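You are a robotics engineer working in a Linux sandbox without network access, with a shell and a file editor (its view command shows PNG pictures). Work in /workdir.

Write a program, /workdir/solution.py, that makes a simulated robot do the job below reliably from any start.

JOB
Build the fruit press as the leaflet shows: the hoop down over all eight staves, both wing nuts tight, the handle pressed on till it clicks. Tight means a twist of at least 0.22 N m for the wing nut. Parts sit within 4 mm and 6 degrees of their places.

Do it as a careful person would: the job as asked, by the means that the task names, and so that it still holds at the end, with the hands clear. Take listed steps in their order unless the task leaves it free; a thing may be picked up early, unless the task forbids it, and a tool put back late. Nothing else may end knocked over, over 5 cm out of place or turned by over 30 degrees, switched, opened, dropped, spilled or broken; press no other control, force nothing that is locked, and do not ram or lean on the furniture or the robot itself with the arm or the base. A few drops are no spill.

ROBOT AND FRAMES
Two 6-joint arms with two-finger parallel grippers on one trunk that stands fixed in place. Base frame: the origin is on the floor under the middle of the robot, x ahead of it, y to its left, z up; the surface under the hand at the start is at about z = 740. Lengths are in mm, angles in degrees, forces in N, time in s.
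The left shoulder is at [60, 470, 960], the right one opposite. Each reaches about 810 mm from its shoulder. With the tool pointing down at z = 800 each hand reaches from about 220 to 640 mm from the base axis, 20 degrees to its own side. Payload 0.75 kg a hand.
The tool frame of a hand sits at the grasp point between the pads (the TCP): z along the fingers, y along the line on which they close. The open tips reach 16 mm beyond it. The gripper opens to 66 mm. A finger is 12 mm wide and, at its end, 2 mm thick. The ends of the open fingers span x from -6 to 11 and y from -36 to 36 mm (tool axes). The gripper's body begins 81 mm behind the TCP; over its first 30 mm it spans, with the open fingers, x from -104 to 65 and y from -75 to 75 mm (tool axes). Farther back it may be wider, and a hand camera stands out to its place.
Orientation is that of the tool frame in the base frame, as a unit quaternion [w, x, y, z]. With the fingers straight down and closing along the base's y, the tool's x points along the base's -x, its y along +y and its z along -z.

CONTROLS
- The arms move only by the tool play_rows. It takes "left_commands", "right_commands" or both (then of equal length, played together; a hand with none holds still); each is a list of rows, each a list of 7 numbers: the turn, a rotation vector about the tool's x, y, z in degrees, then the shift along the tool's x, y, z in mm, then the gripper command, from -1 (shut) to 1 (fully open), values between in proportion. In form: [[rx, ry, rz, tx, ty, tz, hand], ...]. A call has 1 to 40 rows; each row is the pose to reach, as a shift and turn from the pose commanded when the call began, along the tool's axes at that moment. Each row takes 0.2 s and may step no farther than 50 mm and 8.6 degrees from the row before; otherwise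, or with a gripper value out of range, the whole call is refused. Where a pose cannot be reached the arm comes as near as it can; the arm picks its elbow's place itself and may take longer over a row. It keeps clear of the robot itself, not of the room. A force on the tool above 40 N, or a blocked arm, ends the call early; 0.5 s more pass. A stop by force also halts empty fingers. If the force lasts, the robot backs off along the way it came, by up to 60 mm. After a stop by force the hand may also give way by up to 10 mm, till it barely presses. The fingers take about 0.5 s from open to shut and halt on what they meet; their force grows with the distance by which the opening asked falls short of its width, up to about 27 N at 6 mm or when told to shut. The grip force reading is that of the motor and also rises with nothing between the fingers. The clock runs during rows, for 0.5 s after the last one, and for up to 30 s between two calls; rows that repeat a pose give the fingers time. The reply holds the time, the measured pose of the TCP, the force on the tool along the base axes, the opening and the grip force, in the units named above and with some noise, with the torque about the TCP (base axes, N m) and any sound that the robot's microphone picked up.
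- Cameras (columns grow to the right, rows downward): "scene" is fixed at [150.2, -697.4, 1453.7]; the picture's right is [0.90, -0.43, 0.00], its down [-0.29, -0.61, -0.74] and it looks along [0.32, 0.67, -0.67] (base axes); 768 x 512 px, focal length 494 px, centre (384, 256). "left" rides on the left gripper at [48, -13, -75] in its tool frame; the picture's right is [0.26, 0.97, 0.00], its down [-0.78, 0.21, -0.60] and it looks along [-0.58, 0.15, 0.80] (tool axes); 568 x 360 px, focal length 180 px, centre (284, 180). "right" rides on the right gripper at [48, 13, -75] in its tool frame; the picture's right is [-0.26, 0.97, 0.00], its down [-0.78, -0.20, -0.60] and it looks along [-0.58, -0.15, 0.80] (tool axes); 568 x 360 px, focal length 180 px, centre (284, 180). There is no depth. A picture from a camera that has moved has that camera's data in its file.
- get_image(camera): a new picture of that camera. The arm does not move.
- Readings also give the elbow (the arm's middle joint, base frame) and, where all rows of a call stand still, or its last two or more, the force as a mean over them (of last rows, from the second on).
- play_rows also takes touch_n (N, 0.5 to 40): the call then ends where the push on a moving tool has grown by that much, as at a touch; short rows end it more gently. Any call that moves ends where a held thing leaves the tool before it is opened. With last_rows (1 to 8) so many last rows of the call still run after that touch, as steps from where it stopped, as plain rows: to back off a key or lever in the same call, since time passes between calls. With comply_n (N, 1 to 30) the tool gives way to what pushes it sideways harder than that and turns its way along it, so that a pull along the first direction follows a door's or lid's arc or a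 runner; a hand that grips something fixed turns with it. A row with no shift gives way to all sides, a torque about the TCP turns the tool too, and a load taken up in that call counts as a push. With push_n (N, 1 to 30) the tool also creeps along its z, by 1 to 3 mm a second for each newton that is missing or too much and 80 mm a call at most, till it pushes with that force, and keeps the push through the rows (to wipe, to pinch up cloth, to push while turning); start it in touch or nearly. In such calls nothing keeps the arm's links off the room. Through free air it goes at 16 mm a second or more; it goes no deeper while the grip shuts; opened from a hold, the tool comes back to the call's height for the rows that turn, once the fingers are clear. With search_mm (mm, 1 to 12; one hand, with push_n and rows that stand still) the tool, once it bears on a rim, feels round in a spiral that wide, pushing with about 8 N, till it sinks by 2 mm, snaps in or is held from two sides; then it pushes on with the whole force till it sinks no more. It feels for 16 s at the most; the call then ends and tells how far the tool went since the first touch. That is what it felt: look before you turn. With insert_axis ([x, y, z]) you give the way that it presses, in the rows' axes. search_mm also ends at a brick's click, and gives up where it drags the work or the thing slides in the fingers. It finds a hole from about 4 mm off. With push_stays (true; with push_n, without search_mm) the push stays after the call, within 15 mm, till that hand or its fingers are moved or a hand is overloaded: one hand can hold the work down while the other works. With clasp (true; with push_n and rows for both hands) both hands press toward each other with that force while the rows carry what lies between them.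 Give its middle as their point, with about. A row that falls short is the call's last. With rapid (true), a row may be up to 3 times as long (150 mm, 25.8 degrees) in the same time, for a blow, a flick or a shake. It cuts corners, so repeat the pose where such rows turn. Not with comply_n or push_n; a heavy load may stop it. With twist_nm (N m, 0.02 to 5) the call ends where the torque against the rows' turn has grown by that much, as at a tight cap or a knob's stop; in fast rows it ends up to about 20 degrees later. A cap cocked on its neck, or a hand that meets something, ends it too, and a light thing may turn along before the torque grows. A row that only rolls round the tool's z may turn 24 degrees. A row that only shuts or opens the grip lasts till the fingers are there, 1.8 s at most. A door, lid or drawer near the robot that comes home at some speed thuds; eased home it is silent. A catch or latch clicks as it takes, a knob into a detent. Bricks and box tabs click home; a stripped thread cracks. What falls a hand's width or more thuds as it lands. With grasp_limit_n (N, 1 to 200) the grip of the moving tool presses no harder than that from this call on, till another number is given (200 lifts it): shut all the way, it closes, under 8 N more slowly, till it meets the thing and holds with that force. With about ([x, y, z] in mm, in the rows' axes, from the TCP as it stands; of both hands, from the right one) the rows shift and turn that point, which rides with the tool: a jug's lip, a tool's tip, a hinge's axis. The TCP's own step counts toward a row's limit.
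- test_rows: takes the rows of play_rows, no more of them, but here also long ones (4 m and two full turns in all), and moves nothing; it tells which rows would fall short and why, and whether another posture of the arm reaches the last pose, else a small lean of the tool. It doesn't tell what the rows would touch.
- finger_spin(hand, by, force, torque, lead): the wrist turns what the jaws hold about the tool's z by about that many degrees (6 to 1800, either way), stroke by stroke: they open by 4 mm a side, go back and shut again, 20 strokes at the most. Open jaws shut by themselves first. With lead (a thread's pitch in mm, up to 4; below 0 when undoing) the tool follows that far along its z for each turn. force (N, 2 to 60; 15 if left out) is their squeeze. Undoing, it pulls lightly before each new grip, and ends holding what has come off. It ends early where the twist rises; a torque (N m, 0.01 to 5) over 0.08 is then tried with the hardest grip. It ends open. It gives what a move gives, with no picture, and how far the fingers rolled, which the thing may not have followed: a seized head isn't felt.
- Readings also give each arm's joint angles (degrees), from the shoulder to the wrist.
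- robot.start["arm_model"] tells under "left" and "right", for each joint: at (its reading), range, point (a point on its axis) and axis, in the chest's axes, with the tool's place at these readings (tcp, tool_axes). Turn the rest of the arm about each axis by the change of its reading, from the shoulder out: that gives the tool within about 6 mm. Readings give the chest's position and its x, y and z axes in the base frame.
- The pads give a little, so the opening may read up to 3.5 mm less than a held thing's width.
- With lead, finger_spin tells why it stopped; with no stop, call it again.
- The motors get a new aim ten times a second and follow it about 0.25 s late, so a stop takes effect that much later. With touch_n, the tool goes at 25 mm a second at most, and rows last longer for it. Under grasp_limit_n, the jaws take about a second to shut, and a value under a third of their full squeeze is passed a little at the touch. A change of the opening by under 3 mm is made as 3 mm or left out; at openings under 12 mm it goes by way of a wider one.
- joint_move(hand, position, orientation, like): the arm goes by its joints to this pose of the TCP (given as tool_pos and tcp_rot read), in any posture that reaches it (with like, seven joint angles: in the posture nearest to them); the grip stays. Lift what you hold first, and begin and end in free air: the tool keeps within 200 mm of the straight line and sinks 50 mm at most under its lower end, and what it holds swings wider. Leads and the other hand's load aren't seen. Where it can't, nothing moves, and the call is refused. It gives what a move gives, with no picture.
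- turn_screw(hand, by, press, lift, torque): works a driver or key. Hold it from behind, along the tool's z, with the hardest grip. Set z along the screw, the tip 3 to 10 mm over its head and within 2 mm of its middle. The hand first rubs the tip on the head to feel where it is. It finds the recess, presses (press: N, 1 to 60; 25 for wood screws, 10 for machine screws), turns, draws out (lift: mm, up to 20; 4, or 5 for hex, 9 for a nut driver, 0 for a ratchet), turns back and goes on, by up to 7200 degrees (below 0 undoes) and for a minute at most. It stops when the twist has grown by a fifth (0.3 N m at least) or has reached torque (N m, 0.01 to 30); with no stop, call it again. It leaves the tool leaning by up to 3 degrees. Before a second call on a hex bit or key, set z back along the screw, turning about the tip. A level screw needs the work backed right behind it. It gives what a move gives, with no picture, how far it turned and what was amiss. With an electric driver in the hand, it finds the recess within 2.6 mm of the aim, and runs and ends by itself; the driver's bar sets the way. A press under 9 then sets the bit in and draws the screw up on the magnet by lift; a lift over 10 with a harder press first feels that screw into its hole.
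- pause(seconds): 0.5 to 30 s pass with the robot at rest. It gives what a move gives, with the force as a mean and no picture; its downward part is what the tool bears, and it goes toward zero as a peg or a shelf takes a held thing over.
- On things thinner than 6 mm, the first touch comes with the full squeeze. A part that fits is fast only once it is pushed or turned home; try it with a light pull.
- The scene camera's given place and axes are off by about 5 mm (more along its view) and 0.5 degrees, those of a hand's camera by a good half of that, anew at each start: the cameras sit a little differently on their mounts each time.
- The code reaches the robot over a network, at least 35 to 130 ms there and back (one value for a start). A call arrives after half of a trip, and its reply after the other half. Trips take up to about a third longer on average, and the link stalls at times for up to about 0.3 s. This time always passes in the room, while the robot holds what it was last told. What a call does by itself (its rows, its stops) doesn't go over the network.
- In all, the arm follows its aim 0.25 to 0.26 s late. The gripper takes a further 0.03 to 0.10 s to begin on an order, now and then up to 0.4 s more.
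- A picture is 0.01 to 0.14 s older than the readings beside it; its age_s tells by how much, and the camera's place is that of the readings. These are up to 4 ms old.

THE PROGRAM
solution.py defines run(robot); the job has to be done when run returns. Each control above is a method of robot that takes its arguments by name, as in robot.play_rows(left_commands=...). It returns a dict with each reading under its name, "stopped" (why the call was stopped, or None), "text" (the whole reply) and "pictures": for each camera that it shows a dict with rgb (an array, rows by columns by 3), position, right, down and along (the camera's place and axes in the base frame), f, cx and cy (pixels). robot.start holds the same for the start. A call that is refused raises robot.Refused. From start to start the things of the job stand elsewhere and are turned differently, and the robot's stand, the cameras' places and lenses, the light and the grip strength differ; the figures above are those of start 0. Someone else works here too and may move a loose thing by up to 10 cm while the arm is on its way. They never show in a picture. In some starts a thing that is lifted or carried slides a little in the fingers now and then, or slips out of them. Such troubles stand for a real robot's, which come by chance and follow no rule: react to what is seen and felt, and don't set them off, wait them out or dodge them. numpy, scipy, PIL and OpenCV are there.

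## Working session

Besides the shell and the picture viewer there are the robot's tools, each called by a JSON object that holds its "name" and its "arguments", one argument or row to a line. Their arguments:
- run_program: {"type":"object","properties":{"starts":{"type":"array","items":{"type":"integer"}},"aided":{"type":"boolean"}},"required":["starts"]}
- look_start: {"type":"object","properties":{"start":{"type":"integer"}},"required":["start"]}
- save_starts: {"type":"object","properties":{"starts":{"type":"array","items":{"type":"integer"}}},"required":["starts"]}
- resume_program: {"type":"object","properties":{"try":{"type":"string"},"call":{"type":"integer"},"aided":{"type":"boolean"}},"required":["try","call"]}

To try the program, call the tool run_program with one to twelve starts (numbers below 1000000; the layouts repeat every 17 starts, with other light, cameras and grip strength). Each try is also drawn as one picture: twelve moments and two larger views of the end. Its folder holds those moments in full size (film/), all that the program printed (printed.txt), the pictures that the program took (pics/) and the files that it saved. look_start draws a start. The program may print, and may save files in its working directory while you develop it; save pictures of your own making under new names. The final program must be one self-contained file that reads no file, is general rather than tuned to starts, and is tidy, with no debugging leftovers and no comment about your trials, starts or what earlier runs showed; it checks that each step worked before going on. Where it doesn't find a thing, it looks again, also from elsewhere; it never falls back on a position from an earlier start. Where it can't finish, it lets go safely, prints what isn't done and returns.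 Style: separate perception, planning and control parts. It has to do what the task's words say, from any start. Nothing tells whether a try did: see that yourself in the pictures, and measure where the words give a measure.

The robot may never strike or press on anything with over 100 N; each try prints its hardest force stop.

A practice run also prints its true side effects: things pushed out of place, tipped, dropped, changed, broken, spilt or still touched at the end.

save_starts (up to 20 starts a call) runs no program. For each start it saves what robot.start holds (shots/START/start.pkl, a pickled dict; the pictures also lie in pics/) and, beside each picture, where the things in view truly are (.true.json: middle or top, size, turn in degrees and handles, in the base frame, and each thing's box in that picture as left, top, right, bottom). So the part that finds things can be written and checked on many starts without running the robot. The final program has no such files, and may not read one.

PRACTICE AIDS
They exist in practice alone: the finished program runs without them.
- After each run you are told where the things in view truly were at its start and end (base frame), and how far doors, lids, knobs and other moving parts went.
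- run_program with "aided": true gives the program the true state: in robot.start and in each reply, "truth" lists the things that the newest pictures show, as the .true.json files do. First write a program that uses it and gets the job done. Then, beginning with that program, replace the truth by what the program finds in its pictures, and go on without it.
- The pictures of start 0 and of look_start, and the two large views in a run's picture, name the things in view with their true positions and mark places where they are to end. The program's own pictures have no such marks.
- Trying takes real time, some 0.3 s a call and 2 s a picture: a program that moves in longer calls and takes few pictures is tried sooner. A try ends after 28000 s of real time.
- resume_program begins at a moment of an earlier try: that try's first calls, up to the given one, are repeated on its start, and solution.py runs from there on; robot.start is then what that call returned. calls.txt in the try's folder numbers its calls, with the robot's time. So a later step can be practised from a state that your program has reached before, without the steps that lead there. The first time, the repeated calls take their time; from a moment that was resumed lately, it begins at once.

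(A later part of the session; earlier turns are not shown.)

```bash
cd /workdir && cat src/b_shapes.py src/c_parts.py
```

```text
def loft(*rings):
    """A closed body through polygons that run counter-clockwise, seen from the last."""
    count = len(rings[0])
    faces = [list(range(count))[::-1], [count * (len(rings) - 1) + i for i in range(count)]]
    for level in range(len(rings) - 1):
        faces += band(level * count, (level + 1) * count, count)
    return np.vstack(rings).astype(float), faces


def band(first, second, count):
    return [[first + i, first + (i + 1) % count, second + (i + 1) % count, second + i] for i in range(count)]


def circle(radius, z, count, phase=0.0):
    angles = np.radians(phase + 360.0 * np.arange(count) / count)
    return np.c_[radius * np.cos(angles), radius * np.sin(angles), np.full(count, z)]


def lathe(profile, count=24, phase=0.0):
    """A turned body; the profile lists (radius, z) from its underside round to its top."""
    return loft(*[circle(radius, z, count, phase) for radius, z in profile])


def ring(profile, count=48):
    vertices = np.vstack([circle(radius, z, count) for radius, z in profile])
    levels = len(profile)
    return vertices, [f for k in range(levels) for f in band(k * count, (k + 1) % levels * count, count)]


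def prism(outline, low, high):
    return loft([(x, y, low) for x, y in outline], [(x, y, high) for x, y in outline])


def box(x0, x1, y0, y1, z0, z1):
    return prism([(x0, y0), (x1, y0), (x1, y1), (x0, y1)], z0, z1)


def placed(matrix, body):
    return apply(matrix, body[0]), body[1]


class Shape:
    """A part's surface as coloured bodies, with points strung along its edges."""

    def __init__(self, bodies, spacing=2.5):
        self.vertices = np.vstack([body[0] for _, body in bodies])
        self.colours = sorted({colour for colour, _ in bodies})
        self.hulls, triangles, sides, start = [], [], {}, 0
        for colour, (vertices, faces) in bodies:
            self.hulls.append(slice(start, start + len(vertices)))
            for face in faces:
                corners = vertices[face]
                normal = unit(np.cross(corners, np.roll(corners, -1, 0)).sum(0))
                face = [start + i for i in face]
                tint = self.colours.index(colour)
                triangles += [(face[0], face[k], face[k + 1], tint) for k in range(1, len(face) - 1)]
                for a, b in zip(face, face[1:] + face[:1]):
                    sides.setdefault((min(a, b), max(a, b), tint), []).append(normal)
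            start += len(vertices)
        self.triangles, self.triangle_tint = np.array(triangles)[:, :3], np.array(triangles)[:, 3]
        ends = np.array(list(sides))
        normals = np.array([pair[:2] for pair in sides.values()])
        spans = self.vertices[ends[:, 1]] - self.vertices[ends[:, 0]]
        counts = np.round(norm(spans, axis=1) / spacing + 0.2).astype(int)
        edge = np.repeat(np.arange(len(ends)), counts)
        self.share = np.concatenate([(np.arange(n) + 0.5) / max(n, 1) for n in counts])
        self.ends = ends[edge, :2]
        self.points = self.vertices[ends[edge, 0]] + spans[edge] * self.share[:, None]
        self.steps = spans[edge] / counts[edge, None]
        self.normals, self.tint = normals[edge], ends[edge, 2]
        self.sharp = (self.normals[:, 0] * self.normals[:, 1]).sum(1) < np.cos(np.radians(35))
        self.centre = (self.vertices.min(0) + self.vertices.max(0)) / 2
        self.radius = norm(self.vertices - self.centre, axis=1).max()


    def cloud(self):
        """Points all over the surface, about 4 mm apart."""
        corners = self.vertices[self.triangles]
        areas = norm(np.cross(corners[:, 1] - corners[:, 0], corners[:, 2] - corners[:, 0]), axis=1) / 2
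        corners = np.repeat(corners, np.round(areas / 8).astype(int), axis=0)
        shares = np.random.default_rng(0).dirichlet((1, 1, 1), len(corners))
        points = np.vstack([self.vertices, self.points, np.einsum("nk,nkj->nj", shares, corners)])
        return points[np.unique(np.floor(points / 4), axis=0, return_index=True)[1]]

    def boxes(self):
        return [box(*np.c_[self.vertices[hull].min(0), self.vertices[hull].max(0)].ravel()) for hull in self.hulls]


class Solid:
    """Six-sided convex blocks, each with a margin round it, for measuring clearances."""

    def __init__(self, blocks):
        self.corners = np.vstack([vertices for (vertices, _), _ in blocks])
        self.margins = np.repeat([margin for _, margin in blocks], 8)
        planes = []
        for (vertices, faces), margin in blocks:
            for face in faces:
                normal = unit(np.cross(vertices[face], np.roll(vertices[face], -1, 0)).sum(0))
                planes.append([*normal, -(vertices @ normal).max() - margin])
        self.planes = np.array(planes, np.float32)

    def clearance(self, place, cloud, limit):
        corners = apply(place, self.corners)
        result = min(limit, (corners[:, 2] - self.margins).min() - TABLE_Z + 4)
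        border = limit + self.margins.max()
        near = cloud[((cloud > corners.min(0) - border) & (cloud < corners.max(0) + border)).all(1)]
        if len(near):
            heights = self.planes[:, :3] @ apply(inv(place), near).T.astype(np.float32) + self.planes[:, 3:]
            result = min(result, heights.reshape(-1, 6, len(near)).max(1).min())
        return float(result)

def finger_shape(side):
    tip = [(-1.9, 0, 16.2), (8.1, 0, 16.7), (8.1, 1.6, 16.7), (-1.9, 1.6, 16.2)]
    root = [(-26.6, 6.8, -55), (22.3, 7.3, -55), (22.3, 34.2, -55), (-25, 24, -55)]
    bodies = [loft(root, tip), box(-17.8, 21.5, 7.1, 27, -85, -55),
              placed(shift(17.8, 0, -49) @ rot_x(-90), lathe([(9.4, 7.7), (9.4, 26.5)], 16))]
    if side < 0:
        bodies = [(vertices * (1, -1, 1), [face[::-1] for face in faces]) for vertices, faces in bodies]
    return bodies


FINGERS = {side: Shape([("black", body) for body in finger_shape(side)]) for side in (1, -1)}


def fingers_at(tool, gap):
    return [(FINGERS[side], tool @ shift(y=side * gap / 2)) for side in (1, -1)]


def jaws_shape(gap):
    return Shape([("black", placed(shift(y=side * gap / 2), body))
                  for side in (1, -1) for body in finger_shape(side)], 1.5)


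def gripper_blocks(hand, gap):
    camera_y = 13 * SENSE[hand]
    housing = [box(-27, 32, -72, 72, -101, -76), box(38, 65, camera_y - 13, camera_y + 13, -92, -68),
               box(-104, -20, -22, 22, -137, -97), box(-27, 27, -27, 27, -170, -101), box(-33, 33, -35, 35, -230, -170)]
    blocks = [(block, 5.0) for block in housing]
    for side in (1, -1):
        knuckle = box(8, 27, *sorted((7 * side, 27 * side)), -59, -40)
        for block in (*finger_shape(side)[:2], knuckle):
            blocks.append((placed(shift(y=side * gap / 2), block), 0.0))
    return blocks


@functools.lru_cache(maxsize=None)
def gripper_solid(hand, gap):
    return Solid(gripper_blocks(hand, gap))


FOREARM_SOLID = Solid([(box(-28, 28, -30, 30, 0, FOREARM), 5.0)])
FINGERTIP = np.array([3.0, 0.0, 16.0])

POST_X, POST_TOP, SHOULDER_Z, RIM_RADIUS, RIM_TOP = 100.8, 211.0, 185.8, 82.4, 61.6
FLOOR_Z, WALL_TOP, POCKET_RADIUS, HOOP_Z = 49.8, 65.8, 55.2, 134.8


def foot_shape():
    """The foot; its spout is drawn on both sides, so that it does not matter which way round it stands."""
    def octagon(profile):
        return placed(rot_z(22.5), ring([(r / np.cos(np.pi / 8), z) for r, z in profile], 8))

    def wedge(inner, outer, half, z):
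        return [(inner, -0.3, z), (outer, -half, z), (outer, half, z), (inner, 0.3, z)]

    def pad(inner, outer, half, z):
        return [(inner, -half, z), (outer, -half, z), (outer, half, z), (inner, half, z)]

    def spout(y, half, low, high):
        return [(-half, y, low), (half, y, low), (half, y, high), (-half, y, high)]

    red = [lathe([(75.9, 36.1), (85.4, 49.2), (85.4, RIM_TOP), (79.3, RIM_TOP), (79.3, FLOOR_Z)], 48),
           octagon([(49.9, FLOOR_Z), (49.9, 62.4), (48.2, WALL_TOP), (46.3, WALL_TOP), (46.3, FLOOR_Z)]),
           octagon([(64.6, FLOOR_Z), (64.6, WALL_TOP), (62.8, WALL_TOP), (60.5, 62.1), (60.5, FLOOR_Z)])]
    red += [placed(same, loft(spout(-81.4, 16, 42, 59.4), spout(-112.6, 7.1, 42.5, 47))) for same in turns(2)]
    red += [placed(rot_z(22.5 + 45 * k), loft(wedge(48.3, 63.1, 6.7, 61.8), wedge(51.4, 63.6, 5.4, WALL_TOP)))
            for k in range(8)]
    red += [placed(rot_z(45 + 90 * k), loft(pad(89.4, 107.2, 9.3, 3), pad(54.5, 75.8, 12.2, 38))) for k in range(4)]
    red += [placed(rot_z(a), box(82.4, 114, -12.9, 12.9, 41.5, 59.1)) for a in (0, 180)]
    pads = [placed(rot_z(45 + 90 * k) @ shift(98.5), lathe([(14.1, 0), (14.1, 3)], 16)) for k in range(4)]
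    post = lathe([(7, 59.1), (7, SHOULDER_Z), (4, SHOULDER_Z), (4, POST_TOP - 1), (3, POST_TOP)], 16)
    return Shape([("red", body) for body in red] + [("black", body) for body in pads]
                 + [("steel", placed(shift(x), post)) for x in (POST_X, -POST_X)])


def rack_shape():
    walls = [box(x - 21.9, x + 21.9, y + side * 10 - 3.3, y + side * 10 + 3.3, 11.5, 26)
             for x, y in RACK_SLOTS for side in (1, -1)]
    return Shape([("wood", body) for body in [box(-64.7, 64.7, -94.7, 94.7, 0, 11.5), *walls]])


def head_shape():
    spindle = lathe([(7.4, 10), (7.4, PEG_ROOT), (4.9, PEG_ROOT), (4.9, 117.4), (3.5, PEG_TOP)], 16)
    holes = [("hole", placed(shift(x), lathe([(4.6, BAR_TOP - 0.1), (4.6, BAR_TOP + 0.1)], 12)))
             for x in (POST_X, -POST_X)]
    return Shape([("wood", lathe([(46.2, 0), (46.2, 10)], 40)), ("red", box(-116, 116, -14, 14, BAR_LOW, BAR_TOP)),
                  ("red", lathe([(15.9, BAR_TOP), (14, 75)])), ("steel", spindle), *holes])


def nut_shape():
    wing = prism([(8.7, 0.1), (13.7, 3.7), (21, 12.3), (19.9, 22), (13.2, 21.9), (5.2, 12)], -1.8, 1.8)
    return Shape([("brass", ring([(4.2, 0), (9.1, 0), (9.1, 12.2), (4.2, 12.2)], 16))]
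                 + [("brass", placed(rot_z(a) @ rot_x(90), wing)) for a in (0, 180)], 1.5)


def handle_shape():
    def section(scale, y):
        corners = [(-5, -6), (5, -6), (7, -4), (7, 4), (5, 6), (-5, 6), (-7, 4), (-7, -4)]
        return [(x * scale, y, 10 + z * scale) for x, z in corners]

    bar = loft(section(0.75, 55), section(1, 53), section(1, -53), section(0.75, -55))
    return Shape([("black", lathe([(12.9, 0), (12.9, 19.5), (6.5, 23)], 20)), ("black", bar)], 2.0)


RACK_SLOTS = [(x, y) for x in (-35, 35) for y in (-75, -25, 25, 75)]
BAR_LOW, BAR_TOP, PEG_ROOT, PEG_TOP = 49.5, 62.5, 105.3, 121.0
FOOT, RACK, HEAD, NUT, HANDLE = foot_shape(), rack_shape(), head_shape(), nut_shape(), handle_shape()
STAVE = Shape([("wood", box(-17, 17, -5, 5, 0, 100))], 2.0)
HOOP = Shape([("black", ring([(66, 0), (69.5, 0), (69.5, 18), (51.3, 18), (51.3, 15)]))])
DISC = Shape([("steel", lathe([(44.5, 0), (44.5, 2)], 40)), ("steel", lathe([(7, 2), (7, 25), (6, 26)], 16))])

UPRIGHT, NUT_ROLL = np.eye(4), 20.5


def resting(shape, turned):
    """The pose of a shape that is turned so and lies on the origin."""
    return shift(*-apply(turned, shape.centre)[:2], -apply(turned, shape.vertices)[:, 2].min()) @ turned


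class Grasp:
    """A way to hold a part: the tool's pose in the part's frame.

    A lean above 0 puts the camera underneath.  Fingers that approach askew turn the part as they shut.
    With a tilt the part is left on its edge, to drop flat by itself.
    """

    def __init__(self, name, frame, width, depth, lean, skew, cost):
        self.name, self.width, self.lean, self.cost, self.skew, self.tilt = name, width, lean, cost, skew, None
        self.tool, self.approach = (frame @ rot_z(angle) @ POINTING_DOWN @ rot_y(-lean) @ shift(z=depth)
                                    @ shift(*-FINGERTIP) for angle in (0, skew))


def pinch(name, centre, yaw, width, depth, leans, cost=0.0, best=5.0, skew=0.0, frame=UPRIGHT):
    """The grasps that close on the same spots; the tips reach so deep past the centre."""
    return [Grasp(name, frame @ shift(*centre) @ rot_z(yaw), width, depth, lean, skew,
                  cost + (0 if best is None else ((lean - best) / 25) ** 2)) for lean in leans]


def nut_grasps():
    """By the tips of its wings, also when it has rolled onto one of them; and, far out, across its body."""
    grasps = [grasp for lean in range(-140, 141, 5) for grasp in pinch(
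        "tips", (0, 0, 14.5), 90, 41, 5 + 2 * max(0, 1 - abs(abs(lean) - 90) / 25), [lean], best=None)]
    grasps += [grasp for way in (1, -1) for side in (1, -1) for grasp in pinch(
        "rolled", (0, 0, 15), 90 + way * NUT_ROLL, 39.5, 8.5, side * np.arange(45, 136, 10), 1.5, None)]
    for grasp in [copy.copy(grasp) for grasp in grasps if 45 <= abs(grasp.lean) <= 75]:
        axis = grasp.tool[:3, 1] * np.sign(grasp.lean)
        edge = shift(*np.cross(axis, UP) * 9)
        grasp.tilt, grasp.cost = edge @ turn(22 * axis) @ inv(edge), grasp.cost + 2
        grasps.append(grasp)
    return grasps + [grasp for x, y, yaw, width in ((0, 2.5, 0, 17), (-4, -1.7, 45, 36), (4, -1.7, -45, 36))
                     for flip in (0, 180) for grasp in pinch("sides", (x, y, 9), yaw + flip, width, 5, FAR_LEANS[3:], 8,
                                                             None, frame=inv(resting(NUT, rot_x(90))))]


class Kind:
    """A kind of part: shape, colour, the turns that leave it the same, how it can be held and how it can rest.

    Its outline from above fixes its turn only if no look-alike lies farther off than the angle of confusion.
    Its lips are the points that have to meet their places as it is fitted.
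    """

    def __init__(self, name, shape, colour, symmetry, grasps=(), lying=(), confusion=120.0, lips=((0, 0, 0),)):
        self.name, self.shape, self.colour, self.symmetry, self.grasps = name, shape, colour, symmetry, grasps
        self.rests, self.confusion, self.lips = [UPRIGHT, *(resting(shape, way) for way in lying)], confusion, lips


FAR_LEANS = (-45, -35, -20, 0, 20, 30, 35, 40, 45, 50, 55)
KINDS = {kind.name: kind for kind in [
    Kind("foot", FOOT, "red", turns(2), confusion=20.0),
    Kind("rack", RACK, "wood", turns(2)),
    Kind("disc", DISC, "speckled", turns(24), pinch("knob", (0, 0, 17), 0, 14, 9, range(-10, 51, 10))),
    Kind("stave", STAVE, "wood", turns(2),
         pinch("faces", (0, 0, 91), 0, 10, 10, range(-15, 41, 5))
         + pinch("edges", (0, 0, 91), 90, 34, 10, range(-15, 41, 5))),
    Kind("hoop", HOOP, "black", turns(24),
         [grasp for yaw in (90, -90) for grasp in pinch("wall", (60.4, 0, 12), yaw, 18, 6, range(-10, 41, 10))]),
    Kind("head", HEAD, "red", turns(2),
         [grasp for yaw in range(0, 180, 15) for grasp in pinch(
             "along" if abs(yaw - 90) < 20 else "across", (0, 0, 90), yaw, 15, 9, range(-10, 51, 10), best=15)],
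         lips=[(POST_X, 0, BAR_LOW), (-POST_X, 0, BAR_LOW)]),
    Kind("nut", NUT, "brass", turns(2), nut_grasps(),
         [rot_x(90), rot_x(90) @ rot_z(NUT_ROLL), rot_x(90) @ rot_z(-NUT_ROLL), rot_x(126)]),
    Kind("handle", HANDLE, "black", turns(2), pinch("hub", (0, 0, 13), 90, 26, 7, range(-10, 51, 10))
         + [grasp for yaw in (68, 112) for grasp in pinch("hub", (0, 0, 15), yaw, 26, 5, range(-30, 51, 10), 2)]
         + [grasp for y in (-40, 40) for skew in (0, 25, -25, 45, -45)
            for grasp in pinch("bar", (0, y, 12), 90, 14, 5, FAR_LEANS, 8 + abs(skew) / 10, skew=skew)]),
]}


class Thing:
    """A part as last seen.

    rest is its pose over the spot of the table that it stands on, and doubt how far off it may be.
    seat is the thing that it sits on, and entry how far it has to rise to come free of that.
    """

    def __init__(self, kind, place, rest=UPRIGHT, doubt=8.0):
        self.kind, self.name, self.shape, self.colour = kind, kind.name, kind.shape, kind.colour
        self.place, self.rest, self.doubt = place, rest, doubt
        self.seat, self.entry, self.lost, self.fast = None, 0.0, False, False

    @property
    def centre(self):
        return apply(self.place, self.shape.centre)

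    def put(self, place, seat, entry):
        """Notes that it was left in this pose."""
        self.place, self.seat, self.entry, self.doubt = place, seat, entry, 1.5
        place = seat.levelled() @ inv(seat.place) @ place if seat else place
        self.rest = shift(*-place[:2, 3], -TABLE_Z) @ place

    def levelled(self):
        """The nearest pose in which it rests as it should."""
        turned = self.place @ inv(self.rest)
        level = on_table(0, 0, heading((turned[0, 0] + turned[1, 1], turned[1, 0] - turned[0, 1]))) @ self.rest
        return shift(*(self.centre - apply(level, self.shape.centre))[:2]) @ level

    def tumbled(self):
        """Twins of it in the other ways in which it may have come to rest on the same spot."""
        for rest in () if self.seat else self.kind.rests:
            rest = max((rest @ same for same in self.kind.symmetry), key=lambda rest: rest[2, :3] @ self.rest[2, :3])
            if 10 < angle_between(rest[2, :3], self.rest[2, :3]) < 50:
                twin = Thing(self.kind, self.place, rest, max(self.doubt, 3.0))
                twin.place = twin.levelled()
                yield twin
```

```bash
cd /workdir && cat src/d_view.py src/e_track.py src/e_where.py
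```

```text
# =============================================================================
# Perception: pictures, and the fitting of shapes to them
# =============================================================================

def ramp(value, low, high):
    return np.clip((value - low) / (high - low), 0, 1)


def camera_of(picture):
    axes = np.c_[picture["right"], picture["down"], picture["along"]]
    return pose(Rotation.from_matrix(axes).as_matrix(), picture["position"])


def sample(image, pixels):
    pixels = pixels.astype(np.float32)
    return cv2.remap(image, pixels[..., 0], pixels[..., 1], cv2.INTER_LINEAR, borderMode=cv2.BORDER_REPLICATE)


class View:
    """One picture with its camera, its gradients and a map of each colour."""

    def __init__(self, picture, camera=None, tool=None, gap=None):
        self.camera = camera_of(picture) if camera is None else camera
        self.tool, self.gap = tool, gap
        self.f = picture["f"]
        self.middle = np.array([picture["cx"], picture["cy"]]) - 0.5
        self.rgb = np.asarray(picture["rgb"], np.float32)
        self.size = self.rgb.shape[:2]
        smooth = cv2.GaussianBlur(self.rgb, (0, 0), 0.6)
        level = 45 + 0.5 * cv2.GaussianBlur(self.rgb.max(2), (0, 0), 2.0)[..., None]
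        self.slopes = [cv2.Scharr(smooth, -1, dx, 1 - dx, scale=1 / 32) / level for dx in (1, 0)]
        self.hidden = np.zeros(self.size, np.uint8)
        if tool is not None:
            self.hide(fingers_at(tool, gap), 3)
        self.cues = self._colour_maps(smooth)

    def _colour_maps(self, smooth):
        rows, columns = np.mgrid[0:self.size[0]:4, 0:self.size[1]:4]
        spots = self.on_plane(np.stack([columns, rows], -1), TABLE_Z)
        colours = smooth[rows, columns]
        plain = (self.hidden[rows, columns] == 0) & (np.ptp(colours, axis=-1) < 0.4 * colours.max(-1))
        table = plain & (np.abs(spots[..., 0] - 460) < 200) & (np.abs(spots[..., 1]) < 560)
        chosen = colours[table if table.sum() > 200 else self.hidden[rows, columns] == 0]
        chosen = chosen[chosen.sum(1) >= np.percentile(chosen.sum(1), 35)]
        self.balanced = smooth / np.maximum(np.median(chosen, axis=0), 1)
        r, g, b = cv2.split(self.balanced.astype(np.float32))
        redness, yellowness = (r - g) / (r + g + 0.08), (g - b) / (g + b + 0.08)
        pits = 1 - g / (cv2.morphologyEx(g, cv2.MORPH_CLOSE, np.ones((7, 7), np.uint8)) + 1e-3)
        yellow = ramp(yellowness, 0.09, 0.16) * ramp(redness, 0.30, 0.22) * ramp(r, 0.15, 0.25)
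        return {"red": ramp(redness, 0.16, 0.28),
                "wood": yellow * ramp(redness, 0.01, 0.05),
                "brass": yellow * ramp(yellowness, 0.16, 0.30),
                "black": ramp(np.maximum(r, g), 0.62, 0.38) * ramp(redness, 0.3, 0.2),
                "speckled": ramp(cv2.blur(np.minimum(pits, 0.12), (5, 5)), 0.01, 0.06)}

    def project(self, points):
        local = apply(inv(self.camera), points)
        return self.middle + self.f * local[..., :2] / np.maximum(local[..., 2:], 1.0)

    def rays(self, pixels):
        local = (np.asarray(pixels, float) - self.middle) / self.f
        return np.concatenate([local, np.ones_like(local[..., :1])], -1) @ self.camera[:3, :3].T

    def on_plane(self, pixels, z):
        rays = self.rays(pixels)
        return self.camera[:3, 3] + rays * (z - self.camera[2, 3]) / np.minimum(rays[..., 2:], -1e-3)

    def shows(self, pixels, margin=2):
        x, y = np.round(pixels).astype(int).T
        inside = (x >= margin) & (y >= margin) & (x < self.size[1] - margin) & (y < self.size[0] - margin)
        inside[inside] = self.hidden[y[inside], x[inside]] == 0
        return inside

    def mask(self, shape, place, colour=None):
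        """The pixels that a shape, or its bodies of one colour, would cover."""
        local = apply(inv(self.camera) @ place, shape.vertices)
        pixels = np.clip(self.project(apply(place, shape.vertices)), -2e4, 2e4)
        corners = local[shape.triangles]
        facing = (np.cross(corners[:, 1] - corners[:, 0], corners[:, 2] - corners[:, 0]) * corners[:, 0]).sum(1) < 0
        facing &= corners[..., 2].min(1) > 2
        if colour in shape.colours:
            facing &= shape.triangle_tint == shape.colours.index(colour)
        image = np.zeros(self.size, np.uint8)
        for triangle in np.round(pixels[shape.triangles[facing]] * 16).astype(np.int32):
            cv2.fillConvexPoly(image, triangle, 1, shift=4)
        return image

    def covered(self, things, margin):
        masks = [self.mask(shape, place) for shape, place in things] + [np.zeros(self.size, np.uint8)]
        return cv2.dilate(np.bitwise_or.reduce(masks), np.ones((2 * margin + 1,) * 2, np.uint8))

    def hide(self, things, margin):
        """Leaves what lies behind these things out of all later fits."""
        self.hidden |= self.covered(things, margin)


def blocked(points, corners):
    """Which points lie behind any of the triangles; all in the camera's frame."""
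    normals = np.cross(corners[:, 1] - corners[:, 0], corners[:, 2] - corners[:, 0])
    offsets = (normals * corners[:, 0]).sum(1)
    corners, normals, offsets = corners[offsets < 0], normals[offsets < 0], offsets[offsets < 0]
    rays = unit(points).astype(np.float32)
    within = np.ones((len(points), len(corners)), bool)
    for k in range(3):
        within &= rays @ np.cross(corners[:, k], corners[:, (k + 1) % 3]).astype(np.float32).T < 0
    ray, face = np.nonzero(within)
    reach = offsets[face] / np.minimum((rays[ray] * normals[face]).sum(1), -1e-9)
    result = np.zeros(len(points), bool)
    result[ray[reach < norm(points[ray], axis=1) - 0.8]] = True
    return result


class Outline:
    """The edge points of a shape that a view should show, and the edges found near them."""

    def __init__(self, view, shape, place, reach, others=()):
        self.view = view
        local = inv(view.camera) @ place
        points = apply(local, shape.points)
        facing = np.einsum("nkj,nj->nk", shape.normals @ local[:3, :3].T, unit(points))
        limb = (facing[:, 0] < 0) != (facing[:, 1] < 0)
        pixels = view.project(apply(place, shape.points))
        index = np.flatnonzero((limb | shape.sharp & (facing.min(1) < 0)) & (points[:, 2] > 15) & view.shows(pixels))
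        corners = np.vstack([apply(inv(view.camera) @ at, body.vertices)[body.triangles]
                             for body, at in [(shape, place), *others]])
        self.index = index = index[~blocked(points[index], corners)]
        self.points, self.pixels = shape.points[index], pixels[index]
        self.count = len(index)
        if not self.count:
            return
        steps = view.project(apply(place, self.points + 0.1 * shape.steps[index])) - self.pixels
        self.weight = np.minimum(norm(steps, axis=1) * 10 / 3.0, 1.0)
        self.across = unit(steps[:, ::-1] * (1, -1))
        offsets = np.arange(-reach - 2, reach + 3)
        line = self.pixels[:, None] + offsets[:, None] * self.across[:, None]
        self._find_edges(line, offsets)
        self._weigh_by_colour(line, shape, place, others)

    def _find_edges(self, line, offsets):
        slope_x, slope_y = (sample(slope, line) for slope in self.view.slopes)
        nx, ny = self.across[:, 0, None, None], self.across[:, 1, None, None]
        strength = norm(slope_x * nx + slope_y * ny, axis=2)
        straight = strength - 0.7 * norm(slope_y * nx - slope_x * ny, axis=2)
        before, here, after = strength[:, 1:-3], strength[:, 2:-2], strength[:, 3:-1]
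        peak = (here > before) & (here >= after) & (sample(self.view.hidden, line[:, 2:-2]) == 0)
        self.offsets = offsets[2:-2] + 0.5 * (after - before) / np.maximum(2 * here - before - after, 1e-6) * peak
        self.merit = peak * (0.7 * ramp(straight[:, 2:-2], 0.012, 0.05) + 0.3 * ramp(straight[:, 2:-2], 0.05, 0.2))

    def _weigh_by_colour(self, line, shape, place, others):
        """An edge counts for less where the colours beside it are not the expected ones."""
        self.border = np.zeros(self.count, bool)
        for tint, colour in enumerate(shape.colours):
            mine = shape.tint[self.index] == tint
            if colour not in self.view.cues or not mine.any():
                continue
            mask = self.view.mask(shape, place, colour)
            for body, at in others:
                if colour in body.colours:
                    mask |= self.view.mask(body, at, colour)
            cue = sample(self.view.cues[colour], line[mine])
            sides = [sample(mask, (self.pixels[mine] + s * self.across[mine])[:, None]) for s in (-2.0, 2.0)]
            for covered, seen in zip(sides, (cue[:, :-4], cue[:, 4:])):
                self.merit[mine] *= np.where(covered > 0, 0.15 + 0.85 * seen, 1 - 0.7 * seen)
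            self.border[mine] = (sides[0] != sides[1])[:, 0]

    def moved(self, place):
        return ((self.view.project(apply(place, self.points)) - self.pixels) * self.across).sum(1)

    def match(self, place, blur):
        """Each point's distance to the edges near it, and how much that counts."""
        gaps = self.offsets - self.moved(place)[:, None]
        shares = self.merit * np.exp(-0.5 * (gaps / blur) ** 2)
        total = shares.sum(1)
        return (shares * gaps).sum(1) / (total + 1e-9), total / (total + 0.15) * self.weight

    def jacobian(self, place):
        local = inv(self.view.camera) @ place
        points = apply(local, self.points)
        depth = np.maximum(points[:, 2:], 1.0)
        pull = np.c_[self.across, -(self.across * points[:, :2]).sum(1, keepdims=True) / depth] * self.view.f / depth
        pull = pull @ local[:3, :3]
        return np.c_[pull, np.radians(np.cross(self.points, pull))]


def spread(place, shifts, turns, frame=None):
    """The covariance of a pose's twist, from errors along and about the axes of a frame."""
    frame = pose(position=place[:3, 3]) if frame is None else frame
    local = inv(place) @ frame
    lever = np.radians(np.cross(local[:3, :3].T, -local[:3, 3]).T)
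    mapping = np.block([[local[:3, :3], lever], [np.zeros((3, 3)), local[:3, :3]]])
    mapping = mapping * np.r_[np.broadcast_to(shifts, 3), np.broadcast_to(turns, 3)]
    return mapping @ mapping.T + 1e-6 * np.eye(6)


class Fit:
    """A shape's pose as fitted to the edges in one or more views, held by a prior."""

    def __init__(self, views, shape, prior, covariance, others=(), start=None, blurs=(3.0, 1.6, 0.8)):
        self.place = prior if start is None else start
        self.support, self.seen, self.covariance = 0.0, 0.0, covariance
        stiffness = inv(covariance)
        for blur in blurs:
            outlines = [Outline(view, shape, self.place, int(2.5 * blur) + 1, others) for view in views]
            self.outlines = outlines = [outline for outline in outlines if outline.count > 3]
            if not outlines:
                return
            for share in (1.0, 1.0, 0.9, 0.8, 0.7, 0.7):
                normal, pull = stiffness.copy(), -stiffness @ twist(inv(prior) @ self.place)
                for outline in outlines:
                    gaps, weights = outline.match(self.place, blur * share)
                    weights = weights / max(blur, 1.0) ** 2 * np.where(outline.border, 1.0, min(1.0, 1 / blur))
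                    jacobian = outline.jacobian(self.place)
                    normal += jacobian.T @ (jacobian * weights[:, None])
                    pull += jacobian.T @ (gaps * weights)
                self.place = self.place @ untwist(np.linalg.solve(normal, pull))
        self.covariance = inv(normal)
        self.seen = sum(outline.weight.sum() for outline in outlines)
        self.support = sum(outline.match(self.place, 0.7)[1].sum() for outline in outlines) / self.seen


def slide_match(view, shape, place, reach, colour):
    """Slides a shape's patch of one colour over the picture; gives the best pose and its score."""
    mask = view.mask(shape, place, colour)
    if mask.sum() < 12:
        return place, -1.0
    width = int(np.clip(0.2 * np.sqrt(mask.sum()), 2, 7))
    template = mask * 2.0 - cv2.dilate(mask, np.ones((2 * width + 1,) * 2, np.uint8))
    x, y, w, h = cv2.boundingRect((template != 0).astype(np.uint8))
    evidence = np.pad((2 * view.cues[colour] - 1) * (view.hidden == 0), reach).astype(np.float32)
    patch = template[y:y + h, x:x + w].astype(np.float32)
    scores = cv2.matchTemplate(evidence[y:y + h + 2 * reach, x:x + w + 2 * reach], patch, cv2.TM_CCORR)
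    steps = np.arange(-reach, reach + 1) / reach
    scores = scores / np.abs(patch).sum() - 0.03 * (steps[:, None] ** 2 + steps ** 2)
    row, column = np.unravel_index(scores.argmax(), scores.shape)
    pixel = np.array([columns.mean(), rows.mean()])
    old, new = unit(view.rays(np.array([pixel, pixel + (column - reach, row - reach)])))
    distance = norm(apply(place, shape.centre) - view.camera[:3, 3])
    return shift(*(new - old) * distance) @ place, scores.max()



def nearby(thing, things, reach=260.0):
    return [(item.shape, item.place) for item in things if item is not thing and norm(item.centre - thing.centre) < reach]


def best_fit(view, shape, prior, covariance, others, starts, blurs, enough):
    """Fits from one start after another, till a fit is good enough."""
    best = None
    for start in starts:
        fit = Fit([view], shape, prior, covariance, others, start, blurs)
        if best is None or fit.support > best.support:
            best = fit
        if best.support > enough:
            break
    return best


def scattered(place, covariance, count):
    steps = np.random.default_rng(0).multivariate_normal(np.zeros(6), covariance, count)
    return [place] + [place @ untwist(step) for step in steps]


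def track(view, thing, others, shifts=1.5, turns=0.4):
    """Fits a thing near where it is taken to be; the hand's own pose may be off by so much."""
    prior = thing.levelled()
    centre = shift(*thing.centre)
    covariance = (spread(prior, shifts, turns, view.tool)
                  + spread(prior, (thing.doubt, thing.doubt, 0), (0, 0, 60 * thing.doubt / thing.shape.radius), centre))
    distance = norm(thing.centre - view.camera[:3, 3])
    reach = view.f * norm([thing.doubt / distance, shifts / distance, math.radians(turns)])
    starts = scattered(thing.place, covariance, 4)
    if reach > 4 and thing.colour in view.cues:
        starts.insert(0, slide_match(view, thing.shape, thing.place, int(3 * reach), thing.colour)[0])
    blurs = [blur for blur in (7.0, 4.5) if blur < 1.3 * reach] + [2.8, 1.6, 0.9]
    return best_fit(view, thing.shape, prior, covariance, others, starts, blurs, 0.62)


def track_resting(view, thing, others, **doubts):
    """The fit and the rest of a thing that may have rolled over; a wrong rest also shows as a wrong height."""
    def merit(pair):
        fit, twin = pair
        height = (apply(fit.place, twin.shape.centre) - apply(twin.levelled(), twin.shape.centre))[2]
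        return fit.support - 0.004 * height ** 2

    fit, twin = max([(track(view, twin, others, **doubts), twin) for twin in (thing, *thing.tumbled())], key=merit)
    return fit, twin.rest


def track_held(view, thing, gripped, held, slack=1.0):
    """Fits a thing in the fingers.  gripped and held are its pose in the tool's frame as taken and as last seen."""
    prior = view.tool @ gripped
    covariance = slack ** 2 * spread(prior, (3.0, 0.6, 3.0), (1.5, 4.0, 2.5), view.tool @ shift(3, 0, 8))
    starts = [view.tool @ held] + scattered(prior, covariance, round(5 * slack))
    return best_fit(view, thing.shape, prior, covariance, (), starts, (7.0, 4.5, 2.8, 1.6, 0.9)[slack < 2:], 0.62)


def track_spun(view, nut):
    """Fits a nut on its post, whichever way it has been turned."""
    covariance = spread(nut.place, (3, 3, 2), (1, 1, 200), shift(*nut.centre))
    starts = [nut.place @ rot_z(angle) for angle in (0, 30, -30, 60, -60, 90)]
    return best_fit(view, NUT, nut.place, covariance, (), starts, (7.0, 4.5, 2.8, 1.6, 0.9), 0.7)


def sits_alike(thing, place):
    """Whether a seen pose is the thing's noted one, within what a picture can tell."""
    askew = 0 if len(thing.kind.symmetry) > 4 or thing.name == "nut" else norm(turn_of(inv(thing.place) @ place))
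    return (norm(apply(place, thing.shape.centre) - thing.centre) < 5
            and max(angle_between(place[:3, 2], thing.place[:3, 2]), askew) < 6)


MAP_STEP = 2.0
MAP = np.stack(np.meshgrid(np.arange(140, 940, MAP_STEP), np.arange(-760, 760, MAP_STEP), indexing="ij"), -1)


def overview(views, colour, height, known):
    """How much the views agree on a colour at each spot of a level slice; known things are left out."""
    spots = np.concatenate([MAP, np.full((*MAP.shape[:2], 1), TABLE_Z + height)], -1).astype(np.float32)
    total, weights = 0.0, 0.0
    for view in views:
        local = apply(inv(view.camera), spots)
        pixels = view.middle + view.f * local[..., :2] / np.maximum(local[..., 2:], 1.0)
        open_part = np.pad(1 - (view.hidden | view.covered(known, 3))[1:-1, 1:-1], 1)
        weight = sample(open_part, pixels) * (local[..., 2] > 20) * (view.f ** 2 / (local ** 2).sum(-1)) ** 1.5
        total, weights = total + weight * (2 * sample(view.cues[colour], pixels) - 1), weights + weight
    return (total / (weights + 0.004)).astype(np.float32)


def table_front(views):
    """How far ahead of the robot the table begins."""
    beyond = np.maximum.reduce([overview(views, colour, 0, ()) for colour in ("red", "wood", "black")])
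    profile = np.median(beyond[:100, np.abs(MAP[0, :, 1]) < 350], axis=1)
    return MAP[np.argmax(profile[:-6] - profile[6:]) + 3, 0, 0]


def outline_from_above(kind, place):
    """A template of a part's patch of colour as seen from above, with a border, and the patch's height."""
    shape, half = kind.shape, int(kind.shape.radius / MAP_STEP) + 8
    mine = shape.triangles[[kind.colour not in shape.colours or shape.colours[tint] == kind.colour
                            for tint in shape.triangle_tint]]
    corners = apply(place, shape.vertices)[mine] - (*apply(place, shape.centre)[:2], 0)
    mask = np.zeros((2 * half + 1,) * 2, np.uint8)
    for triangle in np.round((corners[..., 1::-1] / MAP_STEP + half) * 16).astype(np.int32):
        cv2.fillConvexPoly(mask, triangle, 1, shift=4)
    border = cv2.dilate(mask, np.ones((13, 13), np.uint8)) - cv2.dilate(mask, np.ones((3, 3), np.uint8))
    areas = np.abs(np.cross(corners[:, 1] - corners[:, 0], corners[:, 2] - corners[:, 0])[:, 2])
    return (mask / mask.sum() - border / border.sum()).astype(np.float32) / 2, np.average(corners[..., 2].mean(1), weights=areas)


def guesses(kind, rest, views, known, count):
    """The likeliest spots for a part that rests so, each with a score and its likeliest poses."""
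    yaws = np.arange(0, 360 / (len(kind.symmetry) if rest[2, 2] > 0.99 else 1), 15 if kind.shape.radius < 40 else 7.5)
    templates = [outline_from_above(kind, rot_z(yaw) @ rest) for yaw in yaws]
    evidence = overview(views, kind.colour, templates[0][1], known)
    scores = np.array([cv2.filter2D(evidence, -1, template) for template, _ in templates])
    best = scores.max(0)
    for _ in range(count):
        cell = np.unravel_index(best.argmax(), best.shape)
        spot, by_yaw = MAP[cell], scores[(slice(None), *cell)]
        places = [on_table(*spot, yaw) @ shift(*-apply(rest, kind.shape.centre)[:2]) @ rest
                  for yaw in yaws[np.argsort(-by_yaw)]]
        yield float(best[cell]), places
        best[norm(MAP - spot, axis=-1) < kind.shape.radius] = -1
        if best.max() < by_yaw.max() - 0.2:
            return


def clearest(views, thing, things, count):
    """The views that show most of a thing."""
    def pixels(view):
        distance = norm(thing.centre - view.camera[:3, 3])
        before = [(item.shape, item.place) for item in things
                  if item is not thing and norm(item.centre - view.camera[:3, 3]) < distance]
        mask = view.mask(thing.shape, thing.place)
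        return np.count_nonzero(mask > (view.hidden | view.covered(before, 0))) if mask.any() else 0

    areas = np.array([pixels(view) for view in views])
    return [views[k] for k in np.argsort(-areas)[:count] if areas[k] > max(40, 0.25 * areas.max())]


def confirm(thing, views, things, **doubts):
    """Fits a guessed thing to the views that show it best, and tells how well its edges agree with them."""
    fits = [track(view, thing, nearby(thing, things), **doubts) for view in clearest(views, thing, things, 3)]
    if not any(fit.seen for fit in fits):
        return 0.0
    thing.place = max(fits, key=lambda fit: fit.support ** 3 * fit.seen).place
    thing.place = thing.levelled()
    return np.average([fit.support for fit in fits], weights=[fit.seen for fit in fits])


def candidates(kind, views, things, **doubts):
    """Where a part of this kind may be, apart from the known things, each with its merit."""
    known = [(thing.shape, thing.place) for thing in things]
    for rest in kind.rests:
        for score, places in guesses(kind, rest, views, known, 3):
            tried = []
            for place in places:
                if score > 0.25 and all(norm(turn_of(inv(place) @ earlier)) > kind.confusion for earlier in tried):
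                    tried += [place @ same for same in kind.symmetry]
                    thing = Thing(kind, place, rest, 4.0)
                    yield score, confirm(thing, views, things, **doubts), thing


def find(kind, views, things, **doubts):
    """The likeliest part of this kind that is not among the known things; None if the views show none."""
    found = [(score + support, thing) for score, support, thing in candidates(kind, views, things, **doubts)
             if support > 0.4 and score + support > 0.95]
    return max(found, key=lambda pair: pair[0])[1] if found else None


def fit_errors(views, sightings, foot):
    """The errors of both arms' readings and the foot's pose, from the foot's poses in the tools' frames."""
    doubts = np.tile([0.7, 0.7, 0.7, 2.5, 2.0, 2.5, 4, 4, 4, 1.5, 1.5, 1.5], 2)

    def residuals(x):
        errors = dict(zip(HANDS, x[:24].reshape(2, 12)))
        misses = [twist(inv(true_tool(view.hand, view.joints, errors[view.hand])) @ on_table(*x[24:]) @ inv(seen))
                  for view, seen in zip(views, sightings)]
        return np.r_[(np.array(misses) / (1, 1, 1, 0.2, 0.2, 0.2)).ravel(), x[:24] / doubts]

    x = least_squares(residuals, np.r_[np.zeros(24), planar(foot)], loss="soft_l1", f_scale=2.0).x
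    return dict(zip(HANDS, x[:24].reshape(2, 12))), on_table(*x[24:])


def calibrate(views, foot):
    """Finds the errors of the arms' readings from their views of the foot, and corrects the views; or gives None."""
    for doubt, shifts, turns in ((6.0, 5.0, 3.0), (2.0, 2.5, 1.0), (1.0, 1.5, 0.5)):
        foot.doubt = doubt
        fits = {view: track(view, foot, (), shifts, turns) for view in views}
        good = [view for view in views if fits[view].support > 0.5 and fits[view].seen > 150]
        if not good:
            return None
        errors, foot.place = fit_errors(good, [inv(view.tool) @ fits[view].place for view in good], foot.place)
        for view in views:
            tool = true_tool(view.hand, view.joints, errors[view.hand])
            view.camera, view.tool = tool @ inv(view.tool) @ view.camera, tool
    return errors if all(sum(view.hand == hand for view in good) >= 3 for hand in HANDS) else None
```

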